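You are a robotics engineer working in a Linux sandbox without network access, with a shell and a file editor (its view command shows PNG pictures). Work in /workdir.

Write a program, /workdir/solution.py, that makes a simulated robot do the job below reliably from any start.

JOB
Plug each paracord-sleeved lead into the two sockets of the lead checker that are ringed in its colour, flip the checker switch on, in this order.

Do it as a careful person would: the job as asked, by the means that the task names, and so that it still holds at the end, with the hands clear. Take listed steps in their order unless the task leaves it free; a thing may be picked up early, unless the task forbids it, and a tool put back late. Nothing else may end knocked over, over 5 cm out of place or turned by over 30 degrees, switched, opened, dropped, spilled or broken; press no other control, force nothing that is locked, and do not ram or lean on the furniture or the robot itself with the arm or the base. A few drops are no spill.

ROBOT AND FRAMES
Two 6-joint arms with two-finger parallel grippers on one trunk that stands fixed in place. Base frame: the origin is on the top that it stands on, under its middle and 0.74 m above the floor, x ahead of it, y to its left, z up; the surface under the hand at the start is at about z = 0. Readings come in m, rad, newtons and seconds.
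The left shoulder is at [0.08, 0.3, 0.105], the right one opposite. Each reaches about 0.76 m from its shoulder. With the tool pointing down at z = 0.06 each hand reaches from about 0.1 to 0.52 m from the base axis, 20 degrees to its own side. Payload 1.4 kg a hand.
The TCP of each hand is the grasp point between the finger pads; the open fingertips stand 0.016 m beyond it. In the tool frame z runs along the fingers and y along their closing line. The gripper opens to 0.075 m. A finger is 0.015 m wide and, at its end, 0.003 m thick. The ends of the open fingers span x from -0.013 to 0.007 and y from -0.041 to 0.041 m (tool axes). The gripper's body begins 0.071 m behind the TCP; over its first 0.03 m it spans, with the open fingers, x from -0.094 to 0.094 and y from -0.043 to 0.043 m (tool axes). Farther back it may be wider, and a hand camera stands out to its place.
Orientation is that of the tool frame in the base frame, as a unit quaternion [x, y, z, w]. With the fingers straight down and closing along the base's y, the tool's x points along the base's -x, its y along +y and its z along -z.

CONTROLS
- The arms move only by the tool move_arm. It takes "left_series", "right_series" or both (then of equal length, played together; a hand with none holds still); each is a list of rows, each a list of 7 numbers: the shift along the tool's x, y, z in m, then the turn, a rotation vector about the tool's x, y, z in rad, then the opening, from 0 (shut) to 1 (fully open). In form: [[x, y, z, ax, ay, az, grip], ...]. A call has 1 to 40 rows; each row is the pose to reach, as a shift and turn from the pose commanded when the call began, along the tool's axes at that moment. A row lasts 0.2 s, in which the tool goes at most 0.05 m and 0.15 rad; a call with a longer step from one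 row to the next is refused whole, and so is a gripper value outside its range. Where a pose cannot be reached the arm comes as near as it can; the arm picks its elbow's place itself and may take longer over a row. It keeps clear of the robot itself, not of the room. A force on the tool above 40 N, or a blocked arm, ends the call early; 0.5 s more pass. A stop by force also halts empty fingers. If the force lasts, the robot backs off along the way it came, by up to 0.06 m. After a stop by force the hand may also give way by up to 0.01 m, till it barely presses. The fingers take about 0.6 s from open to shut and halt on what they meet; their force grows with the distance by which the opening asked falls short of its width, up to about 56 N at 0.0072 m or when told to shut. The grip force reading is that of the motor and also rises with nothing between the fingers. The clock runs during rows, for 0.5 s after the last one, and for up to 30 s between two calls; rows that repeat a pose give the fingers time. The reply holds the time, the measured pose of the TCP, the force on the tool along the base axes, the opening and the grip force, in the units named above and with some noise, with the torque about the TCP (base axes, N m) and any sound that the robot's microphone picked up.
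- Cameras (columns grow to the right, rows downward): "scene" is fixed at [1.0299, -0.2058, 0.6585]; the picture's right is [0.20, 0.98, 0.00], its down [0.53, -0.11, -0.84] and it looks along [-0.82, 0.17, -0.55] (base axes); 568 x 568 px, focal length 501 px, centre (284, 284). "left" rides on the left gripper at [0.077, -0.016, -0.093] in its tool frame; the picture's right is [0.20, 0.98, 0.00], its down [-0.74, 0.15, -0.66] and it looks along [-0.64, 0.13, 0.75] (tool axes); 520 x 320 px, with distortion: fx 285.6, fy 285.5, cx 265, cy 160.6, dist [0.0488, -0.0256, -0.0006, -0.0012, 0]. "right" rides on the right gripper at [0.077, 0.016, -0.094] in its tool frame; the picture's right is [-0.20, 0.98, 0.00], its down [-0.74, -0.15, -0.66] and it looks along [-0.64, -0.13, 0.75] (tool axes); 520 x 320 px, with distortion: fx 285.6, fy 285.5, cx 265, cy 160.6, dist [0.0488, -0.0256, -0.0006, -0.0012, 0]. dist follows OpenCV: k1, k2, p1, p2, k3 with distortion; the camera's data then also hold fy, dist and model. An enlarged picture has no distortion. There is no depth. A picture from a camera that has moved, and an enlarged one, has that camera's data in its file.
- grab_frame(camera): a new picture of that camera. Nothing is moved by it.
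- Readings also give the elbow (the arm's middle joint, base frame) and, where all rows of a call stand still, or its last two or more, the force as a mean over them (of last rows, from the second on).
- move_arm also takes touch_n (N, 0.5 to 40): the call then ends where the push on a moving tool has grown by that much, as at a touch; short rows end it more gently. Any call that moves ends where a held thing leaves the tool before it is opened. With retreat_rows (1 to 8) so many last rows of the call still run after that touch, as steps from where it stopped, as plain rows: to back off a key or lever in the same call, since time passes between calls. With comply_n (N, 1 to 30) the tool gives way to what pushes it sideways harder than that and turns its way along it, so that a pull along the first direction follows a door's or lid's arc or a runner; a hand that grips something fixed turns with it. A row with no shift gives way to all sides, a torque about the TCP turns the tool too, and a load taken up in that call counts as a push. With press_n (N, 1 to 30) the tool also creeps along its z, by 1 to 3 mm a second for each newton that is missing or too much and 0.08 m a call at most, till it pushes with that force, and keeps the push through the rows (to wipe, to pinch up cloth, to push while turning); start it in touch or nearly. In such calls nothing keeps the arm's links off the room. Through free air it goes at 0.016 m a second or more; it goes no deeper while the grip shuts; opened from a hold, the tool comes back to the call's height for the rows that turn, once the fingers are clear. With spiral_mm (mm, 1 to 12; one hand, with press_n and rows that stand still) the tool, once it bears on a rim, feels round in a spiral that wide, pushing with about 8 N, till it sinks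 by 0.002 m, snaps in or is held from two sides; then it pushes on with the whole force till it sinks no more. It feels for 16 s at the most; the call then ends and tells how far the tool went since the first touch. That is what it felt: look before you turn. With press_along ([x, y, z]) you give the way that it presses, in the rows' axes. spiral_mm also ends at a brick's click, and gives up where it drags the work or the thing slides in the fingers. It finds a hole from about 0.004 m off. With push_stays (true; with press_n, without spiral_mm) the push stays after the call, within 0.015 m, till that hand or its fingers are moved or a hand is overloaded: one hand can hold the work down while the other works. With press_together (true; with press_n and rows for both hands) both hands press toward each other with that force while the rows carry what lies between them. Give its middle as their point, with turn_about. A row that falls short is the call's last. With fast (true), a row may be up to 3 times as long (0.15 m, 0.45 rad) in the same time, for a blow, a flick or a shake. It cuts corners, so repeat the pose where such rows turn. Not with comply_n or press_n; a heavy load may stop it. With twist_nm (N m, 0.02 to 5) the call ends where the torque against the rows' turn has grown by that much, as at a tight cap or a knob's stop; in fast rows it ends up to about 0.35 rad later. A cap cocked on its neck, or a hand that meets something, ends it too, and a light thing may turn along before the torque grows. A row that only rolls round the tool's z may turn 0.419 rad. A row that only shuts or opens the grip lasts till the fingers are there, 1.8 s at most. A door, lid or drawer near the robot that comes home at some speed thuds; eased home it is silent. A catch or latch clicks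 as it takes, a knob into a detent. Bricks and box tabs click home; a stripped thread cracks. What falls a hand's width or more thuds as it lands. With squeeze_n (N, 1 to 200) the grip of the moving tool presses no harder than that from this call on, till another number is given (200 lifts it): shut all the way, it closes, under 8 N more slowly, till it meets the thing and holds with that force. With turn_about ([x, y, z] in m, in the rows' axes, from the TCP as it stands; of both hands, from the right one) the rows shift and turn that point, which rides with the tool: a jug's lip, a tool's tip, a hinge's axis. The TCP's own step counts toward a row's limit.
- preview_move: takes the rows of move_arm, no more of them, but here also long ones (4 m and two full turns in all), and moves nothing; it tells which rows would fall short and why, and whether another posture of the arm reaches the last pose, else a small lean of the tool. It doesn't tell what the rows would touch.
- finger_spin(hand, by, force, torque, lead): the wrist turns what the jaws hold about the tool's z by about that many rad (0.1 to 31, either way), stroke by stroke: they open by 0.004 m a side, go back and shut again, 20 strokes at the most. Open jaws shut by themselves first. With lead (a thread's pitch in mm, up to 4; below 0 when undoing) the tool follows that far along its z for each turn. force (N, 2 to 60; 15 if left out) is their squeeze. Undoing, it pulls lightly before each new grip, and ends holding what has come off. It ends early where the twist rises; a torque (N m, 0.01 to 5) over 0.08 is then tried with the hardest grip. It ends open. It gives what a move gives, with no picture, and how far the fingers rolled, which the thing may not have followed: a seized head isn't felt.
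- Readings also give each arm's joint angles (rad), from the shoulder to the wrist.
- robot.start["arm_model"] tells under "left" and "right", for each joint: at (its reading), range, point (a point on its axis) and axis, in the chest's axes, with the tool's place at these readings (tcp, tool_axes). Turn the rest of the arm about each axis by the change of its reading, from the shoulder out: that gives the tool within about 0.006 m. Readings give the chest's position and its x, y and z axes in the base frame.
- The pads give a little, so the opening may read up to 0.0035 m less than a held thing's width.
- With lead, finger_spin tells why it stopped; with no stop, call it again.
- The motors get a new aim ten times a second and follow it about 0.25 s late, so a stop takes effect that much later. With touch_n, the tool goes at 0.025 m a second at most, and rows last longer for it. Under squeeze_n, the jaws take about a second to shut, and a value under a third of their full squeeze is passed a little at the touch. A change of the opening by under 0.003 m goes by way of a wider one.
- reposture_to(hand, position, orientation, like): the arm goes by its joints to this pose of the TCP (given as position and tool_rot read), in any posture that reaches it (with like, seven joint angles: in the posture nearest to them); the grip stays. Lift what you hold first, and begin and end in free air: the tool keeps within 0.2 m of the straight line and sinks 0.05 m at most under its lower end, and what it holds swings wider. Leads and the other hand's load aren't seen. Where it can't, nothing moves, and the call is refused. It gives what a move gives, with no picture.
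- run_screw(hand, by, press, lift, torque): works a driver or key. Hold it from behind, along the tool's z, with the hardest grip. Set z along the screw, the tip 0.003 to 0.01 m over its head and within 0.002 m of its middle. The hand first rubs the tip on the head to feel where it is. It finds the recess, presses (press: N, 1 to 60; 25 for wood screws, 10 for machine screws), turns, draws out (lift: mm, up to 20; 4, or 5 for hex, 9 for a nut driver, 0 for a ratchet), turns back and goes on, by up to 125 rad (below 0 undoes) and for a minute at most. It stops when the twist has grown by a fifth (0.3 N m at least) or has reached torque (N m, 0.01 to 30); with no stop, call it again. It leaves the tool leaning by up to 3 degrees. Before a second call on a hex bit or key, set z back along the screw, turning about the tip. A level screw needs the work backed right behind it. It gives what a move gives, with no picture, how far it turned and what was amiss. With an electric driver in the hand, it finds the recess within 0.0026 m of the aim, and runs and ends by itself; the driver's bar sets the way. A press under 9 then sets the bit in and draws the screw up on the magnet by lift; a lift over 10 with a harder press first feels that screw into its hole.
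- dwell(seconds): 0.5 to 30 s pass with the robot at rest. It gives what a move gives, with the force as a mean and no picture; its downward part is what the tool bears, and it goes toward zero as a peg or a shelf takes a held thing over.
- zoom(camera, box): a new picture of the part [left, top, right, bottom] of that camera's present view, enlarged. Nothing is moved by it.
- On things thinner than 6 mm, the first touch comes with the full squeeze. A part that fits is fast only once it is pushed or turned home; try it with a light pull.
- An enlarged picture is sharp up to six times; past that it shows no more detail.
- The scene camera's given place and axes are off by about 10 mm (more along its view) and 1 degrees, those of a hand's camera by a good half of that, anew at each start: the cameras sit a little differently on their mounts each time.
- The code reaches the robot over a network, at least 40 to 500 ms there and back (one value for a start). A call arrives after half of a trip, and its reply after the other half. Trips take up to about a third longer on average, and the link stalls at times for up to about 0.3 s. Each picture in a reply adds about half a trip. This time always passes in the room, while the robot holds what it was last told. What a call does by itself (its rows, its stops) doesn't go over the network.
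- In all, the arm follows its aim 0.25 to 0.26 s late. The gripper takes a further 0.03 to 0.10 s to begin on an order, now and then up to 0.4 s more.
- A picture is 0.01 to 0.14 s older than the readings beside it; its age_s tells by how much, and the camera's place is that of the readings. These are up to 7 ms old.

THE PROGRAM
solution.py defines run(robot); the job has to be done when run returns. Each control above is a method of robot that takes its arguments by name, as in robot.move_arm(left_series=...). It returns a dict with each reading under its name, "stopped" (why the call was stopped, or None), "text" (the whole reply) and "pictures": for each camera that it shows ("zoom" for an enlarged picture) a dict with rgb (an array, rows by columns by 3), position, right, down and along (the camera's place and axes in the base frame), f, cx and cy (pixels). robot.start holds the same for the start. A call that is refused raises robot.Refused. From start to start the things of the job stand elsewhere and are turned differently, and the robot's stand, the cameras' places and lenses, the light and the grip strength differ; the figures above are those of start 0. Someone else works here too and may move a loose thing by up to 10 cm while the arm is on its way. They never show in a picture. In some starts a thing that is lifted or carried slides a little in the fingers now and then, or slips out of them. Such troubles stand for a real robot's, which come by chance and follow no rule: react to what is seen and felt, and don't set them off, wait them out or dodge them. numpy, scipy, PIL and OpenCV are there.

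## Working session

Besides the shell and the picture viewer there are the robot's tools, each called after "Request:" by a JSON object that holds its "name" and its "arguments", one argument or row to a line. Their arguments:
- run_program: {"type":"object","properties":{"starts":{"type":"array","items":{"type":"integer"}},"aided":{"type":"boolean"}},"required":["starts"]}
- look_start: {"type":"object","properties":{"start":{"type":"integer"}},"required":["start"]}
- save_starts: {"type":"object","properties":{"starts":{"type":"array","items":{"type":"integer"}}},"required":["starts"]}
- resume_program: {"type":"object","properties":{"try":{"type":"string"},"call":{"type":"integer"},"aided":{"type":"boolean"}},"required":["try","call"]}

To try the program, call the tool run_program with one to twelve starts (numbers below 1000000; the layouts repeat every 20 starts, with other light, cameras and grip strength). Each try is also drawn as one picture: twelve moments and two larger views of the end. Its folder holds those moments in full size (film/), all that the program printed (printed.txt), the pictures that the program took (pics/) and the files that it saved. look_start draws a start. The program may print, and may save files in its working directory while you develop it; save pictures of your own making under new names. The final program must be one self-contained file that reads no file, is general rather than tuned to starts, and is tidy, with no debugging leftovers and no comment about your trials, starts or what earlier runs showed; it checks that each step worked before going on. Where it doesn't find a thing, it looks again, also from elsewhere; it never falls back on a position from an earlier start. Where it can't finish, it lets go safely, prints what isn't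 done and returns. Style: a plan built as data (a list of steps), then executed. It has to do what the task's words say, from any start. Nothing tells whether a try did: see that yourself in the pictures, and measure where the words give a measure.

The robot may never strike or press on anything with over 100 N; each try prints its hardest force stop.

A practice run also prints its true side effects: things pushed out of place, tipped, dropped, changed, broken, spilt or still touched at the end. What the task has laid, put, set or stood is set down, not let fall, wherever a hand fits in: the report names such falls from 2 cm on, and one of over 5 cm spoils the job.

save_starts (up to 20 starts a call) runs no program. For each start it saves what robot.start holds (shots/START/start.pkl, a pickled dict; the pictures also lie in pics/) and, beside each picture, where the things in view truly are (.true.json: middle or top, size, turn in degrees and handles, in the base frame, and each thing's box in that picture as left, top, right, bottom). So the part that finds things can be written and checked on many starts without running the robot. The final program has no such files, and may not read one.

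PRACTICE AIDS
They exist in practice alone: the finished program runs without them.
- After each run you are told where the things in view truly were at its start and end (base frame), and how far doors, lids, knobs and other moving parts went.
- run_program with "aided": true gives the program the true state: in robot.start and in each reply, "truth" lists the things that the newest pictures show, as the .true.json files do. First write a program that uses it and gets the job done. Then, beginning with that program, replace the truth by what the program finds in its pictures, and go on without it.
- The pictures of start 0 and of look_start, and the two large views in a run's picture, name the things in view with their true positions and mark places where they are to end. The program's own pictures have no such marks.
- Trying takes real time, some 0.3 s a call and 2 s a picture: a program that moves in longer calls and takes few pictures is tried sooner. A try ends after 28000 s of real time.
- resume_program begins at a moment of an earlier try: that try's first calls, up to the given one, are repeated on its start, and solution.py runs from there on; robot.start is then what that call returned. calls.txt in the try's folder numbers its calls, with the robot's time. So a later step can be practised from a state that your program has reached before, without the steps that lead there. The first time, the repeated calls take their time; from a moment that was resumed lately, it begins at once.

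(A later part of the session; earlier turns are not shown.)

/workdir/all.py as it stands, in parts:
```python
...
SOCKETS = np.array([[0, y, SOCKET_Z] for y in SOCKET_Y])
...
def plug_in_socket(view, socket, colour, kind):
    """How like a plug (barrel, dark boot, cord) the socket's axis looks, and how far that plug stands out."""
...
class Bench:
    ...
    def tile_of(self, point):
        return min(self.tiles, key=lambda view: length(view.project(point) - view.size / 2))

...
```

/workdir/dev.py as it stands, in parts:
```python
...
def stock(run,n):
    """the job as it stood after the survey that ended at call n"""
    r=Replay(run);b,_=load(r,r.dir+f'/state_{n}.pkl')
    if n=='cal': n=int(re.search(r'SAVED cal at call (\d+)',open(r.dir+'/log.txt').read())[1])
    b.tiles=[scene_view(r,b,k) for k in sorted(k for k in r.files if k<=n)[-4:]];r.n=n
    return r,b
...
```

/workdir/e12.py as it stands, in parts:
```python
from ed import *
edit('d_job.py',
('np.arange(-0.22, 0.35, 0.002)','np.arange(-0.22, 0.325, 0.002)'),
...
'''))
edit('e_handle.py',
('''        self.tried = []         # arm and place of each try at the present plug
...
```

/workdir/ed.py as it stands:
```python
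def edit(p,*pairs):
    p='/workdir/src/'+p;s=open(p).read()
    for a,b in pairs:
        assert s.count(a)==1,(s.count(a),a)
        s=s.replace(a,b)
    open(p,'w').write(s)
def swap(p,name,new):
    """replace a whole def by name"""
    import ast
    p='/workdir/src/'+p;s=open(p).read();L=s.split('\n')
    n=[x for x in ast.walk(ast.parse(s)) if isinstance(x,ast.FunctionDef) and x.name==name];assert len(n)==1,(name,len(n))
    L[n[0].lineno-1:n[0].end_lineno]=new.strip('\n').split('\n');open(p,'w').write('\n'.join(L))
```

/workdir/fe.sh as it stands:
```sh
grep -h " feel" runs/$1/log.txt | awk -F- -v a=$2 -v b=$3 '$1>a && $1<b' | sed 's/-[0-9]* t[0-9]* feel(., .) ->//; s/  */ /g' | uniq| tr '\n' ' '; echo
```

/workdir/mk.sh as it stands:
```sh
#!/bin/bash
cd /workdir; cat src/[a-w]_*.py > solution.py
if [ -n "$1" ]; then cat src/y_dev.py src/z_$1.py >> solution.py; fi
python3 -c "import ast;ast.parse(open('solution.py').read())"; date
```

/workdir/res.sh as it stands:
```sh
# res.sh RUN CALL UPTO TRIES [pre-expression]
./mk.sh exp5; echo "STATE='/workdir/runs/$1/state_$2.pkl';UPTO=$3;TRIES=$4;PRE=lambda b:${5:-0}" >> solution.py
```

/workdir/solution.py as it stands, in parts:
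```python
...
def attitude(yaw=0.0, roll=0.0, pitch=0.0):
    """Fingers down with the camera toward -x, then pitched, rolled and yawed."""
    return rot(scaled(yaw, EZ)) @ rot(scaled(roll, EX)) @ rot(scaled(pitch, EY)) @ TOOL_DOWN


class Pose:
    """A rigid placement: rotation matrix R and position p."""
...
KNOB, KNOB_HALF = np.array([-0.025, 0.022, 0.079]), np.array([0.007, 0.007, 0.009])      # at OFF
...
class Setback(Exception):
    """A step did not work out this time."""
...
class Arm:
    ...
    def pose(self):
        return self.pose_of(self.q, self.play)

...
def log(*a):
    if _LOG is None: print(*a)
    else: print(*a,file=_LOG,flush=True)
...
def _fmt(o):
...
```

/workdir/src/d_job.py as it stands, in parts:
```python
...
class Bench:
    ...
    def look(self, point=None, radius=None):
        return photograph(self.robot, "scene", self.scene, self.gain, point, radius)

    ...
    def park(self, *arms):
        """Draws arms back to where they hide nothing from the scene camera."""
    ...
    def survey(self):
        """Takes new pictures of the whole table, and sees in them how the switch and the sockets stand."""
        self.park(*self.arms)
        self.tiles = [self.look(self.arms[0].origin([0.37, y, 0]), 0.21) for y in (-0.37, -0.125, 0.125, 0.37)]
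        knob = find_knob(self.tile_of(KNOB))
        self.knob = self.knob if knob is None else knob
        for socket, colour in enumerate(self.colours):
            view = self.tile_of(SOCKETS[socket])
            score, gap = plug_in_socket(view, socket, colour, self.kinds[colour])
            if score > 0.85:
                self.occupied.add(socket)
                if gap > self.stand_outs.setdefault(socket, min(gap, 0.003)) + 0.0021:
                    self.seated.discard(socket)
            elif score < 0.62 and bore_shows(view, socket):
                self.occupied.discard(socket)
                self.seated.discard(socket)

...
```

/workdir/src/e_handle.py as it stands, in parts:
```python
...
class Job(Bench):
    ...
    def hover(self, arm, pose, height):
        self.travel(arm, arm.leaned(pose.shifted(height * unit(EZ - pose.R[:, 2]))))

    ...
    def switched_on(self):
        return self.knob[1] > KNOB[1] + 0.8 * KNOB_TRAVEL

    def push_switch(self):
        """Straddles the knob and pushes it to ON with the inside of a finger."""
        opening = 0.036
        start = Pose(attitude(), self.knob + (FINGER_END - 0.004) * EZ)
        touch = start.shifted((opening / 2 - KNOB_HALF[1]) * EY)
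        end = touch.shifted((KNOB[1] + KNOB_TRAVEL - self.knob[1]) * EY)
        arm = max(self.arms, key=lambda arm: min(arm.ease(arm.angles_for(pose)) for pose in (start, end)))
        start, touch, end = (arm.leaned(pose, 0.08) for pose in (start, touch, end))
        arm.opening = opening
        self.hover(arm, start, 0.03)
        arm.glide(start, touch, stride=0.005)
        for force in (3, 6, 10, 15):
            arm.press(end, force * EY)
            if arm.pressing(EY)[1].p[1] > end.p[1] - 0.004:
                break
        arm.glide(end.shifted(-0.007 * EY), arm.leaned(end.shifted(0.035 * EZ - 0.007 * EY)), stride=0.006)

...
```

```bash
cd /workdir && mkdir -p old/src11 && cp src/*.py old/src11/ && ./mk.sh exp4
```

```text
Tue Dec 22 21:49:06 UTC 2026
```

Request:
{"name": "run_program", "arguments": {
  "starts": [542,562,582,602,501,505,507,508,510,512,513,515]
}}

```text
start 542: the program ran to its end; ended at 940 s after 583 calls; force stops 0; side effects: none; picture: runs/026_start542/film.png
truly, at the start (base frame, m): yellow lead middle [0.371, 0.379, 0.006]; yellow plug middle [0.252, 0.322, 0.008], turned 108.0 degrees; yellow plug middle [0.242, 0.364, 0.008], turned 105.0 degrees; teal lead middle [0.452, 0.383, 0.003]; teal plug middle [0.334, 0.412, 0.006], turned 66.0 degrees; teal plug middle [0.35, 0.453, 0.006], turned 66.0 degrees; red lead middle [0.413, -0.247, 0.003]; red plug middle [0.315, -0.335, 0.008], turned 122.0 degrees; red plug middle [0.292, -0.298, 0.008], turned 122.0 degrees; purple lead middle [0.403, 0.137, 0.003]; purple plug middle [0.459, 0.019, 0.008], turned -164.0 degrees; purple plug middle [0.417, 0.007, 0.008], turned -164.0 degrees; green lead middle [0.525, -0.053, 0.003]; green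 plug middle [0.435, -0.137, 0.006], turned 123.0 degrees; green plug middle [0.411, -0.1, 0.006], turned 123.0 degrees; checker switch middle [0.275, 0.087, 0.079], slid to 0.0 (shut 0.0, open 0.018)
truly, at the end (base frame, m): yellow lead middle [0.391, 0.011, 0.024]; yellow plug middle [0.305, 0.133, 0.034], turned 89.0 degrees; yellow plug middle [0.306, -0.111, 0.034], turned 91.0 degrees; teal lead middle [0.393, 0.078, 0.03]; teal plug middle [0.313, -0.074, 0.034], turned 92.0 degrees; teal plug middle [0.314, 0.24, 0.034], turned -88.0 degrees; red lead middle [0.405, 0.081, 0.03]; red plug middle [0.305, 0.205, 0.034], turned 89.0 degrees; red plug middle [0.306, -0.039, 0.034], turned 91.0 degrees; purple lead middle [0.43, 0.047, 0.013]; purple plug middle [0.305, -0.003, 0.034], turned 90.0 degrees; purple plug middle [0.305, 0.097, 0.034], turned 90.0 degrees; green lead middle [0.419, 0.103, 0.018]; green plug middle [0.313, 0.169, 0.034], turned 89.0 degrees; green plug middle [0.313, 0.033, 0.034], turned 91.0 degrees; checker switch middle [0.275, 0.105, 0.079], slid to 0.018 (shut 0.0, open 0.018)
truly, parts that move: checker switch slides from 0 (shut) to 18 (open) mm: 0 at the start, 0 to 18 on the way, 18 at the end
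All leads are plugged and the checker is on.

start 562: the program ran to its end; ended at 795 s after 610 calls; force stops 0; side effects: none; picture: runs/026_start562/film.png
truly, at the start (base frame, m): yellow lead middle [0.371, 0.379, 0.006]; yellow plug middle [0.252, 0.322, 0.008], turned 108.0 degrees; yellow plug middle [0.242, 0.364, 0.008], turned 105.0 degrees; teal lead middle [0.452, 0.383, 0.003]; teal plug middle [0.334, 0.412, 0.006], turned 66.0 degrees; teal plug middle [0.35, 0.453, 0.006], turned 66.0 degrees; red lead middle [0.413, -0.247, 0.003]; red plug middle [0.315, -0.335, 0.008], turned 122.0 degrees; red plug middle [0.292, -0.298, 0.008], turned 122.0 degrees; purple lead middle [0.403, 0.137, 0.003]; purple plug middle [0.459, 0.019, 0.008], turned -164.0 degrees; purple plug middle [0.417, 0.007, 0.008], turned -164.0 degrees; green lead middle [0.525, -0.053, 0.003]; green plug middle [0.435, -0.137, 0.006], turned 123.0 degrees; green plug middle [0.411, -0.1, 0.006], turned 123.0 degrees; checker switch middle [0.275, 0.087, 0.079], slid to 0.0 (shut 0.0, open 0.018)
truly, at the end (base frame, m): yellow lead middle [0.391, 0.011, 0.025]; yellow plug middle [0.305, 0.133, 0.034], turned 89.0 degrees; yellow plug middle [0.305, -0.111, 0.034], turned 91.0 degrees; teal lead middle [0.391, 0.079, 0.03]; teal plug middle [0.313, -0.075, 0.034], turned 91.0 degrees; teal plug middle [0.313, 0.24, 0.034], turned -91.0 degrees; red lead middle [0.404, 0.081, 0.031]; red plug middle [0.305, 0.205, 0.034], turned 90.0 degrees; red plug middle [0.305, -0.039, 0.034], turned 90.0 degrees; purple lead middle [0.43, 0.047, 0.013]; purple plug middle [0.306, -0.003, 0.034], turned 90.0 degrees; purple plug middle [0.305, 0.097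, 0.034], turned 90.0 degrees; green lead middle [0.419, 0.103, 0.018]; green plug middle [0.313, 0.169, 0.034], turned 89.0 degrees; green plug middle [0.313, 0.033, 0.034], turned 91.0 degrees; checker switch middle [0.275, 0.105, 0.079], slid to 0.018 (shut 0.0, open 0.018)
truly, parts that move: checker switch slides from 0 (shut) to 18 (open) mm: 0 at the start, 0 to 18 on the way, 18 at the end
All leads are plugged and the checker is on.

start 582: the program ran to its end; ended at 781 s after 584 calls; force stops 0; side effects: none; picture: runs/026_start582/film.png
truly, at the start (base frame, m): yellow lead middle [0.371, 0.379, 0.006]; yellow plug middle [0.252, 0.322, 0.008], turned 108.0 degrees; yellow plug middle [0.242, 0.364, 0.008], turned 105.0 degrees; teal lead middle [0.452, 0.383, 0.003]; teal plug middle [0.334, 0.412, 0.006], turned 66.0 degrees; teal plug middle [0.35, 0.453, 0.006], turned 66.0 degrees; red lead middle [0.413, -0.247, 0.003]; red plug middle [0.315, -0.335, 0.008], turned 122.0 degrees; red plug middle [0.292, -0.298, 0.008], turned 122.0 degrees; purple lead middle [0.403, 0.137, 0.003]; purple plug middle [0.459, 0.019, 0.008], turned -164.0 degrees; purple plug middle [0.417, 0.007, 0.008], turned -164.0 degrees; green lead middle [0.525, -0.053, 0.003]; green plug middle [0.435, -0.137, 0.006], turned 123.0 degrees; green plug middle [0.411, -0.1, 0.006], turned 123.0 degrees; checker switch middle [0.275, 0.087, 0.079], slid to 0.0 (shut 0.0, open 0.018)
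truly, at the end (base frame, m): yellow lead middle [0.391, 0.011, 0.024]; yellow plug middle [0.305, 0.133, 0.034], turned 89.0 degrees; yellow plug middle [0.305, -0.111, 0.034], turned 91.0 degrees; teal lead middle [0.392, 0.079, 0.03]; teal plug middle [0.313, -0.074, 0.034], turned 92.0 degrees; teal plug middle [0.313, 0.24, 0.034], turned -91.0 degrees; red lead middle [0.404, 0.081, 0.03]; red plug middle [0.305, 0.205, 0.034], turned 90.0 degrees; red plug middle [0.305, -0.039, 0.034], turned 91.0 degrees; purple lead middle [0.43, 0.046, 0.012]; purple plug middle [0.305, -0.003, 0.034], turned 90.0 degrees; purple plug middle [0.305, 0.097, 0.034], turned 90.0 degrees; green lead middle [0.419, 0.103, 0.018]; green plug middle [0.313, 0.169, 0.034], turned 89.0 degrees; green plug middle [0.313, 0.033, 0.034], turned 91.0 degrees; checker switch middle [0.275, 0.105, 0.079], slid to 0.018 (shut 0.0, open 0.018)
truly, parts that move: checker switch slides from 0 (shut) to 18 (open) mm: 0 at the start, 0 to 18 on the way, 18 at the end
All leads are plugged and the checker is on.

start 602: the program ran to its end; ended at 874 s after 613 calls; force stops 0; side effects: none; picture: runs/026_start602/film.png
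truly, at the start (base frame, m): yellow lead middle [0.371, 0.379, 0.006]; yellow plug middle [0.252, 0.322, 0.008], turned 108.0 degrees; yellow plug middle [0.242, 0.364, 0.008], turned 105.0 degrees; teal lead middle [0.452, 0.383, 0.003]; teal plug middle [0.334, 0.412, 0.006], turned 66.0 degrees; teal plug middle [0.35, 0.453, 0.006], turned 66.0 degrees; red lead middle [0.413, -0.247, 0.003]; red plug middle [0.315, -0.335, 0.008], turned 122.0 degrees; red plug middle [0.292, -0.298, 0.008], turned 122.0 degrees; purple lead middle [0.403, 0.137, 0.003]; purple plug middle [0.459, 0.019, 0.008], turned -164.0 degrees; purple plug middle [0.417, 0.007, 0.008], turned -164.0 degrees; green lead middle [0.525, -0.053, 0.003]; green plug middle [0.435, -0.137, 0.006], turned 123.0 degrees; green plug middle [0.411, -0.1, 0.006], turned 123.0 degrees; checker switch middle [0.275, 0.087, 0.079], slid to 0.0 (shut 0.0, open 0.018)
truly, at the end (base frame, m): yellow lead middle [0.391, 0.011, 0.025]; yellow plug middle [0.305, 0.133, 0.034], turned 89.0 degrees; yellow plug middle [0.305, -0.111, 0.034], turned 91.0 degrees; teal lead middle [0.392, 0.079, 0.029]; teal plug middle [0.313, -0.074, 0.034], turned 92.0 degrees; teal plug middle [0.313, 0.24, 0.034], turned -91.0 degrees; red lead middle [0.404, 0.081, 0.031]; red plug middle [0.305, 0.205, 0.034], turned 89.0 degrees; red plug middle [0.305, -0.039, 0.034], turned 91.0 degrees; purple lead middle [0.43, 0.046, 0.013]; purple plug middle [0.305, -0.003, 0.034], turned 90.0 degrees; purple plug middle [0.305, 0.097, 0.034], turned 90.0 degrees; green lead middle [0.419, 0.103, 0.018]; green plug middle [0.313, 0.169, 0.034], turned 89.0 degrees; green plug middle [0.313, 0.033, 0.034], turned 91.0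 degrees; checker switch middle [0.275, 0.105, 0.079], slid to 0.018 (shut 0.0, open 0.018)
truly, parts that move: checker switch slides from 0 (shut) to 18 (open) mm: 0 at the start, 0 to 18 on the way, 18 at the end
All leads are plugged and the checker is on.

start 501: the program ran to its end; ended at 834 s after 580 calls; force stops 0; side effects: none; picture: runs/026_start501/film.png
truly, at the start (base frame, m): yellow lead middle [0.504, 0.265, 0.003]; yellow plug middle [0.406, 0.179, 0.008], turned 121.0 degrees; yellow plug middle [0.383, 0.216, 0.008], turned 121.0 degrees; teal lead middle [0.373, 0.263, 0.003]; teal plug middle [0.251, 0.233, 0.006], turned 75.0 degrees; teal plug middle [0.262, 0.276, 0.006], turned 75.0 degrees; red lead middle [0.289, -0.427, 0.003]; red plug middle [0.168, -0.374, 0.008], turned 57.0 degrees; red plug middle [0.193, -0.338, 0.008], turned 57.0 degrees; purple lead middle [0.457, 0.125, 0.003]; purple plug middle [0.467, -0.002, 0.008], turned -178.0 degrees; purple plug middle [0.423, -0.004, 0.008], turned -178.0 degrees; green lead middle [0.535, -0.257, 0.003]; green plug middle [0.42, -0.301, 0.006], turned 101.0 degrees; green plug middle [0.412, -0.258, 0.006], turned 101.0 degrees; checker switch middle [0.225, -0.013, 0.079], slid to 0.0 (shut 0.0, open 0.018)
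truly, at the end (base frame, m): yellow lead middle [0.345, -0.09, 0.022]; yellow plug middle [0.255, 0.033, 0.034], turned 89.0 degrees; yellow plug middle [0.256, -0.211, 0.034], turned 91.0 degrees; teal lead middle [0.335, -0.019, 0.034]; teal plug middle [0.263, 0.14, 0.034], turned 88.0 degrees; teal plug middle [0.263, -0.175, 0.034], turned 91.0 degrees; red lead middle [0.351, -0.017, 0.028]; red plug middle [0.255, 0.105, 0.034], turned 90.0 degrees; red plug middle [0.255, -0.139, 0.034], turned 91.0 degrees; purple lead middle [0.38, -0.062, 0.015]; purple plug middle [0.256, -0.103, 0.034], turned 90.0 degrees; purple plug middle [0.255, -0.003, 0.034], turned 90.0 degrees; green lead middle [0.369, 0.003, 0.019]; green plug middle [0.263, 0.069, 0.034], turned 90.0 degrees; green plug middle [0.263, -0.067, 0.034], turned 91.0 degrees; checker switch middle [0.225, 0.005, 0.079], slid to 0.018 (shut 0.0, open 0.018)
truly, parts that move: checker switch slides from 0 (shut) to 18 (open) mm: 0 at the start, 0 to 18 on the way, 18 at the end
All leads are plugged and the checker is on.

start 505: the program ran to its end; ended at 866 s after 647 calls; force stops 0; side effects: none; picture: runs/026_start505/film.png
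truly, at the start (base frame, m): yellow lead middle [0.315, 0.374, 0.007]; yellow plug middle [0.197, 0.321, 0.008], turned 105.0 degrees; yellow plug middle [0.186, 0.363, 0.008], turned 105.0 degrees; teal lead middle [0.434, 0.312, 0.003]; teal plug middle [0.32, 0.358, 0.006], turned 58.0 degrees; teal plug middle [0.343, 0.395, 0.006], turned 58.0 degrees; red lead middle [0.35, -0.335, 0.003]; red plug middle [0.242, -0.41, 0.008], turned 115.0 degrees; red plug middle [0.223, -0.37, 0.008], turned 115.0 degrees; purple lead middle [0.296, -0.034, 0.003]; purple plug middle [0.37, -0.135, 0.008], turned -143.0 degrees; purple plug middle [0.335, -0.161, 0.008], turned -143.0 degrees; green lead middle [0.366, -0.255, 0.003]; green plug middle [0.249, -0.296, 0.006], turned 99.0 degrees; green plug middle [0.242, -0.253, 0.006], turned 99.0 degrees; checker switch middle [0.225, 0.037, 0.079], slid to 0.0 (shut 0.0, open 0.018)
truly, at the end (base frame, m): yellow lead middle [0.339, -0.035, 0.022]; yellow plug middle [0.256, 0.083, 0.034], turned 89.0 degrees; yellow plug middle [0.255, -0.161, 0.034], turned 91.0 degrees; teal lead middle [0.34, 0.032, 0.036]; teal plug middle [0.263, 0.19, 0.034], turned 88.0 degrees; teal plug middle [0.263, -0.125, 0.034], turned 91.0 degrees; red lead middle [0.349, 0.03, 0.03]; red plug middle [0.255, 0.155, 0.034], turned 89.0 degrees; red plug middle [0.255, -0.089, 0.034], turned 90.0 degrees; purple lead middle [0.357, 0.021, 0.016]; purple plug middle [0.256, -0.053, 0.034], turned 91.0 degrees; purple plug middle [0.255, 0.047, 0.034], turned 90.0 degrees; green lead middle [0.371, 0.046, 0.02]; green plug middle [0.263, 0.119, 0.034], turned 89.0 degrees; green plug middle [0.263, -0.017, 0.034], turned 90.0 degrees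; checker switch middle [0.225, 0.055, 0.079], slid to 0.018 (shut 0.0, open 0.018)
truly, parts that move: checker switch slides from 0 (shut) to 18 (open) mm: 0 at the start, 0 to 18 on the way, 18 at the end
All leads are plugged and the checker is on.

start 507: the program ran to its end; ended at 895 s after 583 calls; force stops 0; side effects: none; picture: runs/026_start507/film.png
truly, at the start (base frame, m): yellow lead middle [0.482, 0.318, 0.004]; yellow plug middle [0.359, 0.276, 0.008], turned 100.0 degrees; yellow plug middle [0.352, 0.319, 0.008], turned 99.0 degrees; teal lead middle [0.368, 0.271, 0.003]; teal plug middle [0.245, 0.274, 0.006], turned 78.0 degrees; teal plug middle [0.254, 0.317, 0.006], turned 79.0 degrees; red lead middle [0.538, -0.35, 0.003]; red plug middle [0.411, -0.383, 0.008], turned 95.0 degrees; red plug middle [0.407, -0.339, 0.008], turned 95.0 degrees; purple lead middle [0.404, 0.119, 0.003]; purple plug middle [0.478, 0.011, 0.008], turned -155.0 degrees; purple plug middle [0.439, -0.007, 0.008], turned -155.0 degrees; green lead middle [0.513, -0.238, 0.003]; green plug middle [0.397, -0.196, 0.006], turned 60.0 degrees; green plug middle [0.419, -0.158, 0.006], turned 60.0 degrees; checker switch middle [0.225, 0.037, 0.079], slid to 0.0 (shut 0.0, open 0.018)
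truly, at the end (base frame, m): yellow lead middle [0.345, -0.039, 0.023]; yellow plug middle [0.255, 0.083, 0.034], turned 89.0 degrees; yellow plug middle [0.255, -0.161, 0.034], turned 91.0 degrees; teal lead middle [0.34, 0.032, 0.033]; teal plug middle [0.263, 0.19, 0.034], turned 88.0 degrees; teal plug middle [0.263, -0.125, 0.034], turned 91.0 degrees; red lead middle [0.348, 0.031, 0.025]; red plug middle [0.255, 0.155, 0.034], turned 89.0 degrees; red plug middle [0.255, -0.089, 0.034], turned 90.0 degrees; purple lead middle [0.381, -0.002, 0.015]; purple plug middle [0.255, -0.053, 0.034], turned 90.0 degrees; purple plug middle [0.255, 0.047, 0.034], turned 90.0 degrees; green lead middle [0.369, 0.053, 0.019]; green plug middle [0.263, 0.119, 0.034], turned 89.0 degrees; green plug middle [0.263, -0.017, 0.034], turned 91.0 degrees; checker switch middle [0.225, 0.055, 0.079], slid to 0.018 (shut 0.0, open 0.018)
truly, parts that move: checker switch slides from 0 (shut) to 18 (open) mm: 0 at the start, 0 to 18 on the way, 18 at the end
All leads are plugged and the checker is on.

start 508: the program ran to its end; ended at 821 s after 593 calls; force stops 0; side effects: none; picture: runs/026_start508/film.png
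truly, at the start (base frame, m): yellow lead middle [0.526, 0.259, 0.003]; yellow plug middle [0.421, 0.181, 0.008], turned 117.0 degrees; yellow plug middle [0.402, 0.22, 0.008], turned 117.0 degrees; teal lead middle [0.406, 0.357, 0.003]; teal plug middle [0.299, 0.296, 0.006], turned 109.0 degrees; teal plug middle [0.285, 0.338, 0.006], turned 109.0 degrees; red lead middle [0.461, -0.465, 0.006]; red plug middle [0.336, -0.424, 0.008], turned 63.0 degrees; red plug middle [0.357, -0.384, 0.007], turned 62.0 degrees; purple lead middle [0.44, -0.06, 0.003]; purple plug middle [0.471, -0.187, 0.008], turned -176.0 degrees; purple plug middle [0.427, -0.19, 0.008], turned -176.0 degrees; green lead middle [0.351, -0.433, 0.003]; green plug middle [0.24, -0.379, 0.006], turned 54.0 degrees; green plug middle [0.265, -0.344, 0.006], turned 54.0 degrees; checker switch middle [0.225, -0.013, 0.079], slid to 0.0 (shut 0.0, open 0.018)
truly, at the end (base frame, m): yellow lead middle [0.353, -0.089, 0.031]; yellow plug middle [0.255, 0.033, 0.034], turned 89.0 degrees; yellow plug middle [0.255, -0.211, 0.034], turned 90.0 degrees; teal lead middle [0.339, -0.018, 0.032]; teal plug middle [0.263, 0.14, 0.034], turned 89.0 degrees; teal plug middle [0.263, -0.174, 0.034], turned 92.0 degrees; red lead middle [0.345, -0.016, 0.022]; red plug middle [0.255, 0.105, 0.034], turned 89.0 degrees; red plug middle [0.256, -0.139, 0.034], turned 91.0 degrees; purple lead middle [0.381, -0.046, 0.015]; purple plug middle [0.255, -0.103, 0.034], turned 90.0 degrees; purple plug middle [0.255, -0.003, 0.034], turned 90.0 degrees; green lead middle [0.371, -0.006, 0.021]; green plug middle [0.263, 0.069, 0.034], turned 89.0 degrees; green plug middle [0.263, -0.067, 0.034], turned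 90.0 degrees; checker switch middle [0.225, 0.005, 0.079], slid to 0.018 (shut 0.0, open 0.018)
truly, parts that move: checker switch slides from 0 (shut) to 18 (open) mm: 0 at the start, 0 to 18 on the way, 18 at the end
All leads are plugged and the checker is on.

start 510: the program ran to its end; ended at 829 s after 578 calls; force stops 0; side effects: none; picture: runs/026_start510/film.png
truly, at the start (base frame, m): yellow lead middle [0.399, 0.292, 0.009]; yellow plug middle [0.286, 0.229, 0.008], turned 111.0 degrees; yellow plug middle [0.27, 0.271, 0.008], turned 111.0 degrees; teal lead middle [0.515, 0.28, 0.003]; teal plug middle [0.392, 0.292, 0.006], turned 74.0 degrees; teal plug middle [0.404, 0.334, 0.006], turned 74.0 degrees; red lead middle [0.424, -0.51, 0.003]; red plug middle [0.296, -0.48, 0.008], turned 67.0 degrees; red plug middle [0.313, -0.44, 0.008], turned 67.0 degrees; purple lead middle [0.362, -0.026, 0.003]; purple plug middle [0.388, -0.154, 0.008], turned -178.0 degrees; purple plug middle [0.344, -0.155, 0.008], turned -178.0 degrees; green lead middle [0.554, -0.31, 0.003]; green plug middle [0.432, -0.291, 0.006], turned 71.0 degrees; green plug middle [0.446, -0.249, 0.006], turned 71.0 degrees; checker switch middle [0.225, -0.013, 0.079], slid to 0.0 (shut 0.0, open 0.018)
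truly, at the end (base frame, m): yellow lead middle [0.339, -0.084, 0.023]; yellow plug middle [0.255, 0.033, 0.034], turned 89.0 degrees; yellow plug middle [0.255, -0.211, 0.034], turned 91.0 degrees; teal lead middle [0.341, -0.018, 0.035]; teal plug middle [0.263, 0.14, 0.034], turned 88.0 degrees; teal plug middle [0.263, -0.175, 0.034], turned 91.0 degrees; red lead middle [0.351, -0.021, 0.029]; red plug middle [0.255, 0.105, 0.034], turned 89.0 degrees; red plug middle [0.256, -0.139, 0.034], turned 90.0 degrees; purple lead middle [0.381, -0.051, 0.015]; purple plug middle [0.255, -0.103, 0.034], turned 90.0 degrees; purple plug middle [0.255, -0.003, 0.034], turned 90.0 degrees; green lead middle [0.369, 0.003, 0.019]; green plug middle [0.263, 0.069, 0.034], turned 90.0 degrees; green plug middle [0.263, -0.067, 0.034], turned 91.0 degrees; checker switch middle [0.225, 0.005, 0.079], slid to 0.018 (shut 0.0, open 0.018)
truly, parts that move: checker switch slides from 0 (shut) to 18 (open) mm: 0 at the start, 0 to 18 on the way, 18 at the end
All leads are plugged and the checker is on.

start 512: the program ran to its end; ended at 788 s after 584 calls; force stops 0; side effects: none; picture: runs/026_start512/film.png
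truly, at the start (base frame, m): yellow lead middle [0.345, 0.313, 0.009]; yellow plug middle [0.231, 0.25, 0.008], turned 109.0 degrees; yellow plug middle [0.217, 0.292, 0.008], turned 109.0 degrees; teal lead middle [0.455, 0.282, 0.003]; teal plug middle [0.332, 0.296, 0.006], turned 73.0 degrees; teal plug middle [0.345, 0.338, 0.006], turned 73.0 degrees; red lead middle [0.285, -0.368, 0.003]; red plug middle [0.155, -0.347, 0.008], turned 71.0 degrees; red plug middle [0.17, -0.305, 0.008], turned 71.0 degrees; purple lead middle [0.303, 0.102, 0.003]; purple plug middle [0.38, -0.001, 0.008], turned -149.0 degrees; purple plug middle [0.342, -0.024, 0.008], turned -149.0 degrees; green lead middle [0.4, -0.33, 0.003]; green plug middle [0.286, -0.283, 0.006], turned 57.0 degrees; green plug middle [0.31, -0.246, 0.006], turned 57.0 degrees; checker switch middle [0.225, -0.013, 0.079], slid to 0.0 (shut 0.0, open 0.018)
truly, at the end (base frame, m): yellow lead middle [0.345, -0.089, 0.023]; yellow plug middle [0.255, 0.033, 0.034], turned 89.0 degrees; yellow plug middle [0.255, -0.211, 0.034], turned 91.0 degrees; teal lead middle [0.34, -0.018, 0.032]; teal plug middle [0.263, 0.14, 0.034], turned 89.0 degrees; teal plug middle [0.263, -0.175, 0.034], turned 91.0 degrees; red lead middle [0.348, -0.019, 0.027]; red plug middle [0.255, 0.105, 0.034], turned 90.0 degrees; red plug middle [0.255, -0.139, 0.034], turned 91.0 degrees; purple lead middle [0.38, -0.058, 0.014]; purple plug middle [0.255, -0.103, 0.034], turned 90.0 degrees; purple plug middle [0.255, -0.003, 0.034], turned 90.0 degrees; green lead middle [0.369, 0.003, 0.019]; green plug middle [0.263, 0.069, 0.034], turned 90.0 degrees; green plug middle [0.263, -0.067, 0.034], turned 91.0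 degrees; checker switch middle [0.225, 0.005, 0.079], slid to 0.018 (shut 0.0, open 0.018)
truly, parts that move: checker switch slides from 0 (shut) to 18 (open) mm: 0 at the start, 0 to 18 on the way, 18 at the end
All leads are plugged and the checker is on.

start 513: the program ran to its end; ended at 842 s after 573 calls; force stops 0; side effects: none; picture: runs/026_start513/film.png
truly, at the start (base frame, m): yellow lead middle [0.435, 0.117, 0.003]; yellow plug middle [0.304, 0.114, 0.008], turned 81.0 degrees; yellow plug middle [0.311, 0.158, 0.008], turned 81.0 degrees; teal lead middle [0.504, 0.348, 0.003]; teal plug middle [0.394, 0.293, 0.006], turned 107.0 degrees; teal plug middle [0.381, 0.335, 0.006], turned 107.0 degrees; red lead middle [0.333, -0.415, 0.003]; red plug middle [0.203, -0.398, 0.008], turned 73.0 degrees; red plug middle [0.216, -0.356, 0.008], turned 73.0 degrees; purple lead middle [0.373, -0.063, 0.003]; purple plug middle [0.443, -0.174, 0.008], turned -158.0 degrees; purple plug middle [0.403, -0.19, 0.008], turned -157.0 degrees; green lead middle [0.41, -0.245, 0.003]; green plug middle [0.319, -0.328, 0.006], turned 122.0 degrees; green plug middle [0.295, -0.291, 0.006], turned 122.0 degrees; checker switch middle [0.225, -0.013, 0.079], slid to 0.0 (shut 0.0, open 0.018)
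truly, at the end (base frame, m): yellow lead middle [0.347, -0.088, 0.025]; yellow plug middle [0.255, 0.033, 0.034], turned 89.0 degrees; yellow plug middle [0.255, -0.211, 0.034], turned 91.0 degrees; teal lead middle [0.34, -0.017, 0.033]; teal plug middle [0.263, 0.14, 0.034], turned 89.0 degrees; teal plug middle [0.263, -0.174, 0.034], turned 91.0 degrees; red lead middle [0.349, -0.019, 0.027]; red plug middle [0.255, 0.105, 0.034], turned 89.0 degrees; red plug middle [0.255, -0.139, 0.034], turned 91.0 degrees; purple lead middle [0.381, -0.053, 0.014]; purple plug middle [0.256, -0.103, 0.034], turned 90.0 degrees; purple plug middle [0.256, -0.003, 0.034], turned 90.0 degrees; green lead middle [0.369, 0.003, 0.018]; green plug middle [0.263, 0.069, 0.034], turned 89.0 degrees; green plug middle [0.263, -0.067, 0.034], turned 91.0 degrees; checker switch middle [0.225, 0.005, 0.079], slid to 0.018 (shut 0.0, open 0.018)
truly, parts that move: checker switch slides from 0 (shut) to 18 (open) mm: 0 at the start, 0 to 18 on the way, 18 at the end
All leads are plugged and the checker is on.

start 515: the program ran to its end; ended at 894 s after 654 calls; force stops 0; side effects: none; picture: runs/026_start515/film.png
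truly, at the start (base frame, m): yellow lead middle [0.491, 0.27, 0.003]; yellow plug middle [0.368, 0.224, 0.008], turned 102.0 degrees; yellow plug middle [0.36, 0.268, 0.008], turned 100.0 degrees; teal lead middle [0.539, 0.484, 0.003]; teal plug middle [0.455, 0.394, 0.006], turned 127.0 degrees; teal plug middle [0.429, 0.43, 0.006], turned 127.0 degrees; red lead middle [0.351, -0.32, 0.003]; red plug middle [0.233, -0.377, 0.008], turned 106.0 degrees; red plug middle [0.221, -0.334, 0.008], turned 106.0 degrees; purple lead middle [0.498, 0.155, 0.003]; purple plug middle [0.533, 0.029, 0.008], turned -174.0 degrees; purple plug middle [0.489, 0.025, 0.008], turned -174.0 degrees; green lead middle [0.491, -0.181, 0.003]; green plug middle [0.368, -0.171, 0.006], turned 75.0 degrees; green plug middle [0.379, -0.128, 0.006], turned 75.0 degrees; checker switch middle [0.275, 0.087, 0.079], slid to 0.0 (shut 0.0, open 0.018)
truly, at the end (base frame, m): yellow lead middle [0.399, 0.011, 0.025]; yellow plug middle [0.305, 0.133, 0.034], turned 89.0 degrees; yellow plug middle [0.305, -0.111, 0.034], turned 91.0 degrees; teal lead middle [0.391, 0.083, 0.031]; teal plug middle [0.313, 0.24, 0.034], turned 88.0 degrees; teal plug middle [0.313, -0.075, 0.034], turned 91.0 degrees; red lead middle [0.398, 0.082, 0.025]; red plug middle [0.305, 0.205, 0.034], turned 90.0 degrees; red plug middle [0.305, -0.039, 0.034], turned 91.0 degrees; purple lead middle [0.407, 0.033, 0.019]; purple plug middle [0.305, -0.003, 0.034], turned 89.0 degrees; purple plug middle [0.305, 0.097, 0.034], turned 90.0 degrees; green lead middle [0.418, 0.103, 0.016]; green plug middle [0.313, 0.169, 0.034], turned 89.0 degrees; green plug middle [0.313, 0.033, 0.034], turned 91.0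 degrees; checker switch middle [0.275, 0.105, 0.079], slid to 0.018 (shut 0.0, open 0.018)
truly, parts that move: checker switch slides from 0 (shut) to 18 (open) mm: 0 at the start, 0 to 18 on the way, 18 at the end
All leads are plugged and the checker is on.
```

```bash
cd /workdir; python3 lg.py '026_*' | sed 's/ |[LR][a-z][0-9] x1/./g' | cut -c1-900
```

```text
026_start501:.......... { [571] {'heard': 'click'} } 572:push_switch real 826
026_start505:........ |Lt9 !486 pick: left fingers came down on something; |Lt9 !502 pick: left fingers came down on something; |none 527:drag.. { [638] {'heard': 'click'} } 639:push_switch real 894
026_start507:.......... { [574] {'heard': 'click'} } 575:push_switch real 890
026_start508:.......... { [584] {'heard': 'click'} } 585:push_switch real 842
026_start510:.......... { [569] {'heard': 'click'} } 570:push_switch real 836
026_start512:.......... { [575] {'heard': 'click'} } 576:push_switch real 792
026_start513:.......... { [564] {'heard': 'click'} } 565:push_switch real 846
026_start515: |Lp5 !88 deliver: purple plug needs another grip; 99:put_down. |Rp3 !163 deliver: purple plug needs another grip; 190:put_down......... { [645] {'heard': 'click'} } 646:push_switch real 926
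026_start542:.......... { [574] {'heard': 'click'} } 575:push_switch real 931
026_start562:.......... 589:press_home { [601] {'heard': 'click'} } 602:push_switch real 864
026_start582:.......... { [575] {'heard': 'click'} } 576:push_switch real 878
026_start602:........ 487:press_home |Rr2 x2. { [604] {'heard': 'click'} } 605:push_switch real 910
```

```bash
cd /workdir && for r in 026_start562 026_start602; do grep -B36 "press_home" runs/$r/log.txt | grep -v "SAVED\|free_h" | uniq | cut -c1-90 | tr '\n' ';' | sed 's/t[0-9]* feel//g'; echo; echo; done; cat > t73.py <<'E'
import os;from dev import *
for run in ('026_start562','026_start602','026_start582'):
    have=sorted(int(f.split('_')[-1][:-4]) for f in glob.glob(f'runs/{run}/state_[0-9]*.pkl'))
    for n in have[4:]:
        r,b=stock(run,n);print(run,n,' '.join('%5.1f'%(1000*plug_in_socket(b.tile_of(SOCKETS[s]),s,c,b.kinds[c])[1]) if s in b.occupied else '    -' for s,c in enumerate(b.colours)))
E
python3 t73.py
```

```text
556-556 (R, 8) -> (14.4, [-31.5  -0.6  -3.8]);557-557 (R, 8) -> (0.52, [-30.6   0.4  -1.2]);558-558 (R, 8) -> (-3.15, [-29.3  -0.5  -1.4]);559-561 t736 let_go(R) -> None;547-561 t736 seat(R, 8, f, f) -> None;541-561 t736 insert(R, 8, 0.576) -> None;526-561 t736 deliver(R, 8) -> None;561-571 t744 survey() -> None occ [1] seated 9 knob 22.3;571-571 t744 next_lead() -> teal;574-574 (R, 1) -> (-0.0737, [-13.7   0.1   0.7]);575-575 (R, 1) -> (0.172, [-14.2   0.2   0.5]);576-576 (R, 1) -> (1.84, [-14.8  -0.5   0.7]);577-577 (R, 1) -> (3.6, [-14.6  -0.4   0.4]);578-578 (R, 1) -> (5.51, [-14.1  -0.7   0.2]);579-579 (R, 1) -> (7.49, [-13.5  -1.    0.1]);580-580 (R, 1) -> (9.55, [-13.2  -0.6   0. ]);581-581 (R, 1) -> (11.7, [-12.6  -0.8  -0.1]);582-582 (R, 1) -> (13.8, [-11.9  -1.   -0.3]);583-583 (R, 1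) -> (16.4, [-11.8  -0.3  -0.4]);584-584 (R, 1) -> (-0.501, [-13.4   0.2   0.4]);585-585 (R, 1) -> (-3.75, [-13.3  -0.9   0.9]);586-589 t772 let_go(R) -> None;574-589 t772 seat(R, 1, f, f) -> None;571-589 t772 press_home(1) -> None;

454-454 (L, 9) -> (12, [-9.9 -0.7 -2.7]);455-455 (L, 9) -> (-0.686, [-14.    0.1  -0.3]);456-456 (L, 9) -> (-3.89, [-13.9   0.5  -0.5]);457-460 t677 let_go(L) -> None;449-460 t677 seat(L, 9, f, f) -> None;443-460 t677 insert(L, 9, -0.0524) -> None;431-460 t677 deliver(L, 9) -> None;460-469 t684 survey() -> None occ [1] seated 7 knob 22.0;469-469 t684 next_lead() -> teal;472-472 (R, 1) -> (0.111, [-13.9  -0.4   0.8]);473-473 (R, 1) -> (0.639, [-14.6  -0.5   0.7]);474-474 (R, 1) -> (2.5, [-14.6  -1.    0.4]);475-475 (R, 1) -> (4.63, [-14.4  -0.9   0.5]);476-476 (R, 1) -> (6.71, [-13.8  -1.    0.4]);477-477 (R, 1) -> (8.78, [-13.4  -1.1   0.4]);478-478 (R, 1) -> (10.5, [-13.1  -1.3   0.2]);479-479 (R, 1) -> (12.4, [-12.4  -1.4   0.1]);480-480 (R, 1) -> (14.9, [-11.9  -1.    0.2]);481-481 (R, 1) -> (16.1, [-11.9  -1.7  -1.5]);482-482 (R, 1) -> (-0.235, [-13.5  -0.2  -0.1]);483-483 (R, 1) -> (-3.36, [-13.9  -0.6  -0.1]);484-487 t714 let_go(R) -> None;472-487 t714 seat(R, 1, f, f) -> None;469-487 t714 press_home(1) -> None;

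026_start562 314     -     -     -  -1.2  -1.0  -2.0  -1.8  -1.5     -     -
026_start562 370  -2.0     -     -  -1.2  -1.0  -1.5   0.0  -0.2     -     -
026_start562 418  -1.5  -3.3     -  -1.2  -1.0  -1.5   0.0  -0.8     -     -
026_start562 466  -1.5  -1.2     -  -1.2  -1.0  -1.5   0.0  -0.2     -  -1.5
026_start562 518  -1.5  -1.0  -1.2  -1.2  -0.2  -0.8   0.0  -0.2     -  -1.5
026_start562 571  -1.5  -2.3  -1.2  -1.0  -0.2  -1.5   0.0  -0.2  -1.2  -1.2
026_start562 598  -1.5  -1.2  -1.2  -1.0  -0.2  -0.8   0.0  -0.2  -1.2  -1.5
026_start562 610  -1.5  -1.0  -1.2  -1.0  -1.0  -0.8   0.0  -0.2  -1.2  -1.5
026_start602 316     -     -     -  -1.2  -1.2  -1.8  -2.3  -0.8     -     -
026_start602 372  -1.8     -     -  -1.2  -1.2  -1.8  -1.2  -0.8     -     -
026_start602 421  -1.8  -3.8     -  -1.2  -0.2  -1.8  -1.2  -0.8     -     -
026_start602 469  -1.8  -1.5     -  -1.2  -0.2  -1.8  -1.2  -0.8     -  -1.2
026_start602 496  -1.8  -0.5     -  -1.2  -0.2  -1.8  -1.2  -0.8     -  -1.2
026_start602 547  -1.8  -1.2  -1.8  -1.2  -0.2  -1.8  -1.2  -0.8     -  -1.2
026_start602 601  -1.8  -1.2  -1.8  -1.2  -0.2  -1.8  -1.2  -0.8  -1.0  -1.2
026_start602 613  -1.8  -1.2  -1.8  -1.2  -0.2  -1.8  -1.2  -0.8  -1.0  -1.2
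026_start582 317     -     -     -  -0.8  -0.2  -0.2  -0.2  -0.2     -     -
026_start582 373  -1.2     -     -  -0.8  -0.2  -0.2  -0.2  -0.2     -     -
026_start582 421  -0.8  -0.2     -  -0.8  -0.2  -0.2  -0.2  -0.2     -     -
026_start582 467  -0.8   0.8     -  -0.8  -0.2  -0.2  -0.2  -0.2     -  -0.8
026_start582 519  -0.8   0.8   0.0  -0.8  -0.2  -0.2  -0.2  -0.2     -  -0.8
026_start582 572  -0.8   0.8   0.0  -0.8  -0.2  -0.2  -1.0  -0.2   0.0  -0.8
026_start582 584  -0.8   0.8   0.3  -0.8  -0.2  -0.2  -1.0  -0.2   0.0  -0.8
```

```bash
cd /workdir && python3 - <<'E'
from ed import *
edit('d_job.py',("self.stand_outs.setdefault(socket, min(gap, 0.003))","self.stand_outs.setdefault(socket, np.clip(gap, -0.0015, 0.003))"))
edit('e_handle.py',('''    def push_switch(self):
        """Straddles the knob and pushes it to ON with the inside of a finger."""
''','''    def sight_knob(self):
        """Where the switch's knob is; the hands' cameras look for it if the scene camera does not show it."""
        knob = find_knob(self.tile_of(KNOB))
        for arm in self.arms:
            if knob is None:
                self.hover(arm, Pose(attitude(), KNOB), 0.08)
                knob = find_knob(arm.look(KNOB, 0.06))
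                self.park(arm)
        if knob is None:
            raise Setback("the switch's knob is not to be seen")
        return knob

    def push_switch(self):
        """Straddles the knob and pushes it to ON with the inside of a finger."""
        self.knob = self.sight_knob()
        if self.switched_on():
            return
'''))
E
./mk.sh; awk 'length>128{print FNR": "length": "$0}' solution.py; grep SAVED runs/026_start513/log.txt | tail -2
sh res.sh 026_start513 560 10 4; cat >> solution.py <<'E'
_fk=find_knob;_n=[0]
def find_knob(view):
    k=_fk(view);hand=view.pose.p[0]<0.4;_n[0]+=hand;log('knob',hand,_fmt(k))
    return k if hand and _n[0]!=2 else None
E
```

```text
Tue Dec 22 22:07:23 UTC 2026
1292: 131:         return np.array([(x, y) for x in (0, 0.6 * depth) for y in (low, high)] + [(depth, middle - 0.04), (depth, middle + 0.04)])
1496: 129:         return min(itertools.permutations(plugs), key=lambda order: sum(harm(*pair) for pair in itertools.combinations(order, 2))
1609: 135:         handy = sum(np.any([taker.ease(taker.angles_for(grasp, rounds=1)) > 0.1 for taker in set(takers)], axis=0) for grasp in grasps)
1616: 129:         costs += np.where((leans < 0.3) & (arm.ease(q) > 0.04) & (self.clearance(arm, q, 0.03, -1) > 0.015), 3 * leans, math.inf)
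SAVED 561 at call 561
SAVED 573 at call 573
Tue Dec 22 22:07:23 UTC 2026
```

```bash
cd /workdir && sed -i 's/state_560/state_561/' solution.py && tail -6 solution.py | cut -c1-150
```

```text
run=harness(main)
STATE='/workdir/runs/026_start513/state_561.pkl';UPTO=10;TRIES=4;PRE=lambda b:0
_fk=find_knob;_n=[0]
def find_knob(view):
    k=_fk(view);hand=view.pose.p[0]<0.4;_n[0]+=hand;log('knob',hand,_fmt(k))
    return k if hand and _n[0]!=2 else None
```

Request:
{"name": "resume_program", "arguments": {
  "try": "026_start513",
  "call": 561
}}

```text
start 513: the program ran to its end; ended at 870 s after 32 calls; force stops 0; side effects: none; picture: runs/027_start513/film.png
truly, at the start (base frame, m): yellow lead middle [0.435, 0.117, 0.003]; yellow plug middle [0.304, 0.114, 0.008], turned 81.0 degrees; yellow plug middle [0.311, 0.158, 0.008], turned 81.0 degrees; teal lead middle [0.504, 0.348, 0.003]; teal plug middle [0.394, 0.293, 0.006], turned 107.0 degrees; teal plug middle [0.381, 0.335, 0.006], turned 107.0 degrees; red lead middle [0.333, -0.415, 0.003]; red plug middle [0.203, -0.398, 0.008], turned 73.0 degrees; red plug middle [0.216, -0.356, 0.008], turned 73.0 degrees; purple lead middle [0.373, -0.063, 0.003]; purple plug middle [0.443, -0.174, 0.008], turned -158.0 degrees; purple plug middle [0.403, -0.19, 0.008], turned -157.0 degrees; green lead middle [0.41, -0.245, 0.003]; green plug middle [0.319, -0.328, 0.006], turned 122.0 degrees; green plug middle [0.295, -0.291, 0.006], turned 122.0 degrees; checker switch middle [0.225, -0.013, 0.079], slid to 0.0 (shut 0.0, open 0.018)
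truly, at the end (base frame, m): yellow lead middle [0.347, -0.088, 0.025]; yellow plug middle [0.255, 0.033, 0.034], turned 89.0 degrees; yellow plug middle [0.255, -0.211, 0.034], turned 91.0 degrees; teal lead middle [0.34, -0.017, 0.033]; teal plug middle [0.263, 0.14, 0.034], turned 89.0 degrees; teal plug middle [0.263, -0.174, 0.034], turned 91.0 degrees; red lead middle [0.349, -0.019, 0.027]; red plug middle [0.255, 0.105, 0.034], turned 89.0 degrees; red plug middle [0.255, -0.139, 0.034], turned 91.0 degrees; purple lead middle [0.381, -0.053, 0.014]; purple plug middle [0.256, -0.103, 0.034], turned 90.0 degrees; purple plug middle [0.256, -0.003, 0.034], turned 90.0 degrees; green lead middle [0.369, 0.003, 0.018]; green plug middle [0.263, 0.069, 0.034], turned 89.0 degrees; green plug middle [0.263, -0.067, 0.034], turned 91.0 degrees; checker switch middle [0.225, 0.005, 0.079], slid to 0.018 (shut 0.0, open 0.018)
truly, parts that move: checker switch slides from 0 (shut) to 18 (open) mm: 0 at the start, 0 to 18 on the way, 18 at the end
[]
```

```bash
cd /workdir && cat runs/027_start513/log.txt | cut -c1-200
```

```text
knob False [-25.   22.8  79. ]
0-4 t0 survey() -> None occ [] seated 10 knob 22.8
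SAVED cal at call 4
knob False [-25.   22.8  79. ]
knob True [-25.   23.8  79. ]
  [11] {'heard': 'click'}
4-12 t844 push_switch() -> None
12-12 t844 free_hands() -> None
knob False [-25.   40.3  79. ]
12-20 t851 survey() -> None occ [] seated 10 knob 23.8
SAVED 20 at call 20
knob False [-25.   40.3  79. ]
knob True [-25.   41.5  79. ]
knob True [-25.  40.  79.]
20-28 t868 push_switch() -> None
28-28 t868 free_hands() -> None
knob False [-25.   40.3  79. ]
28-32 t868 survey() -> None occ [] seated 10 knob 40.0
SAVED 32 at call 32
real 27.92591142654419 cpu 2.54162691
```

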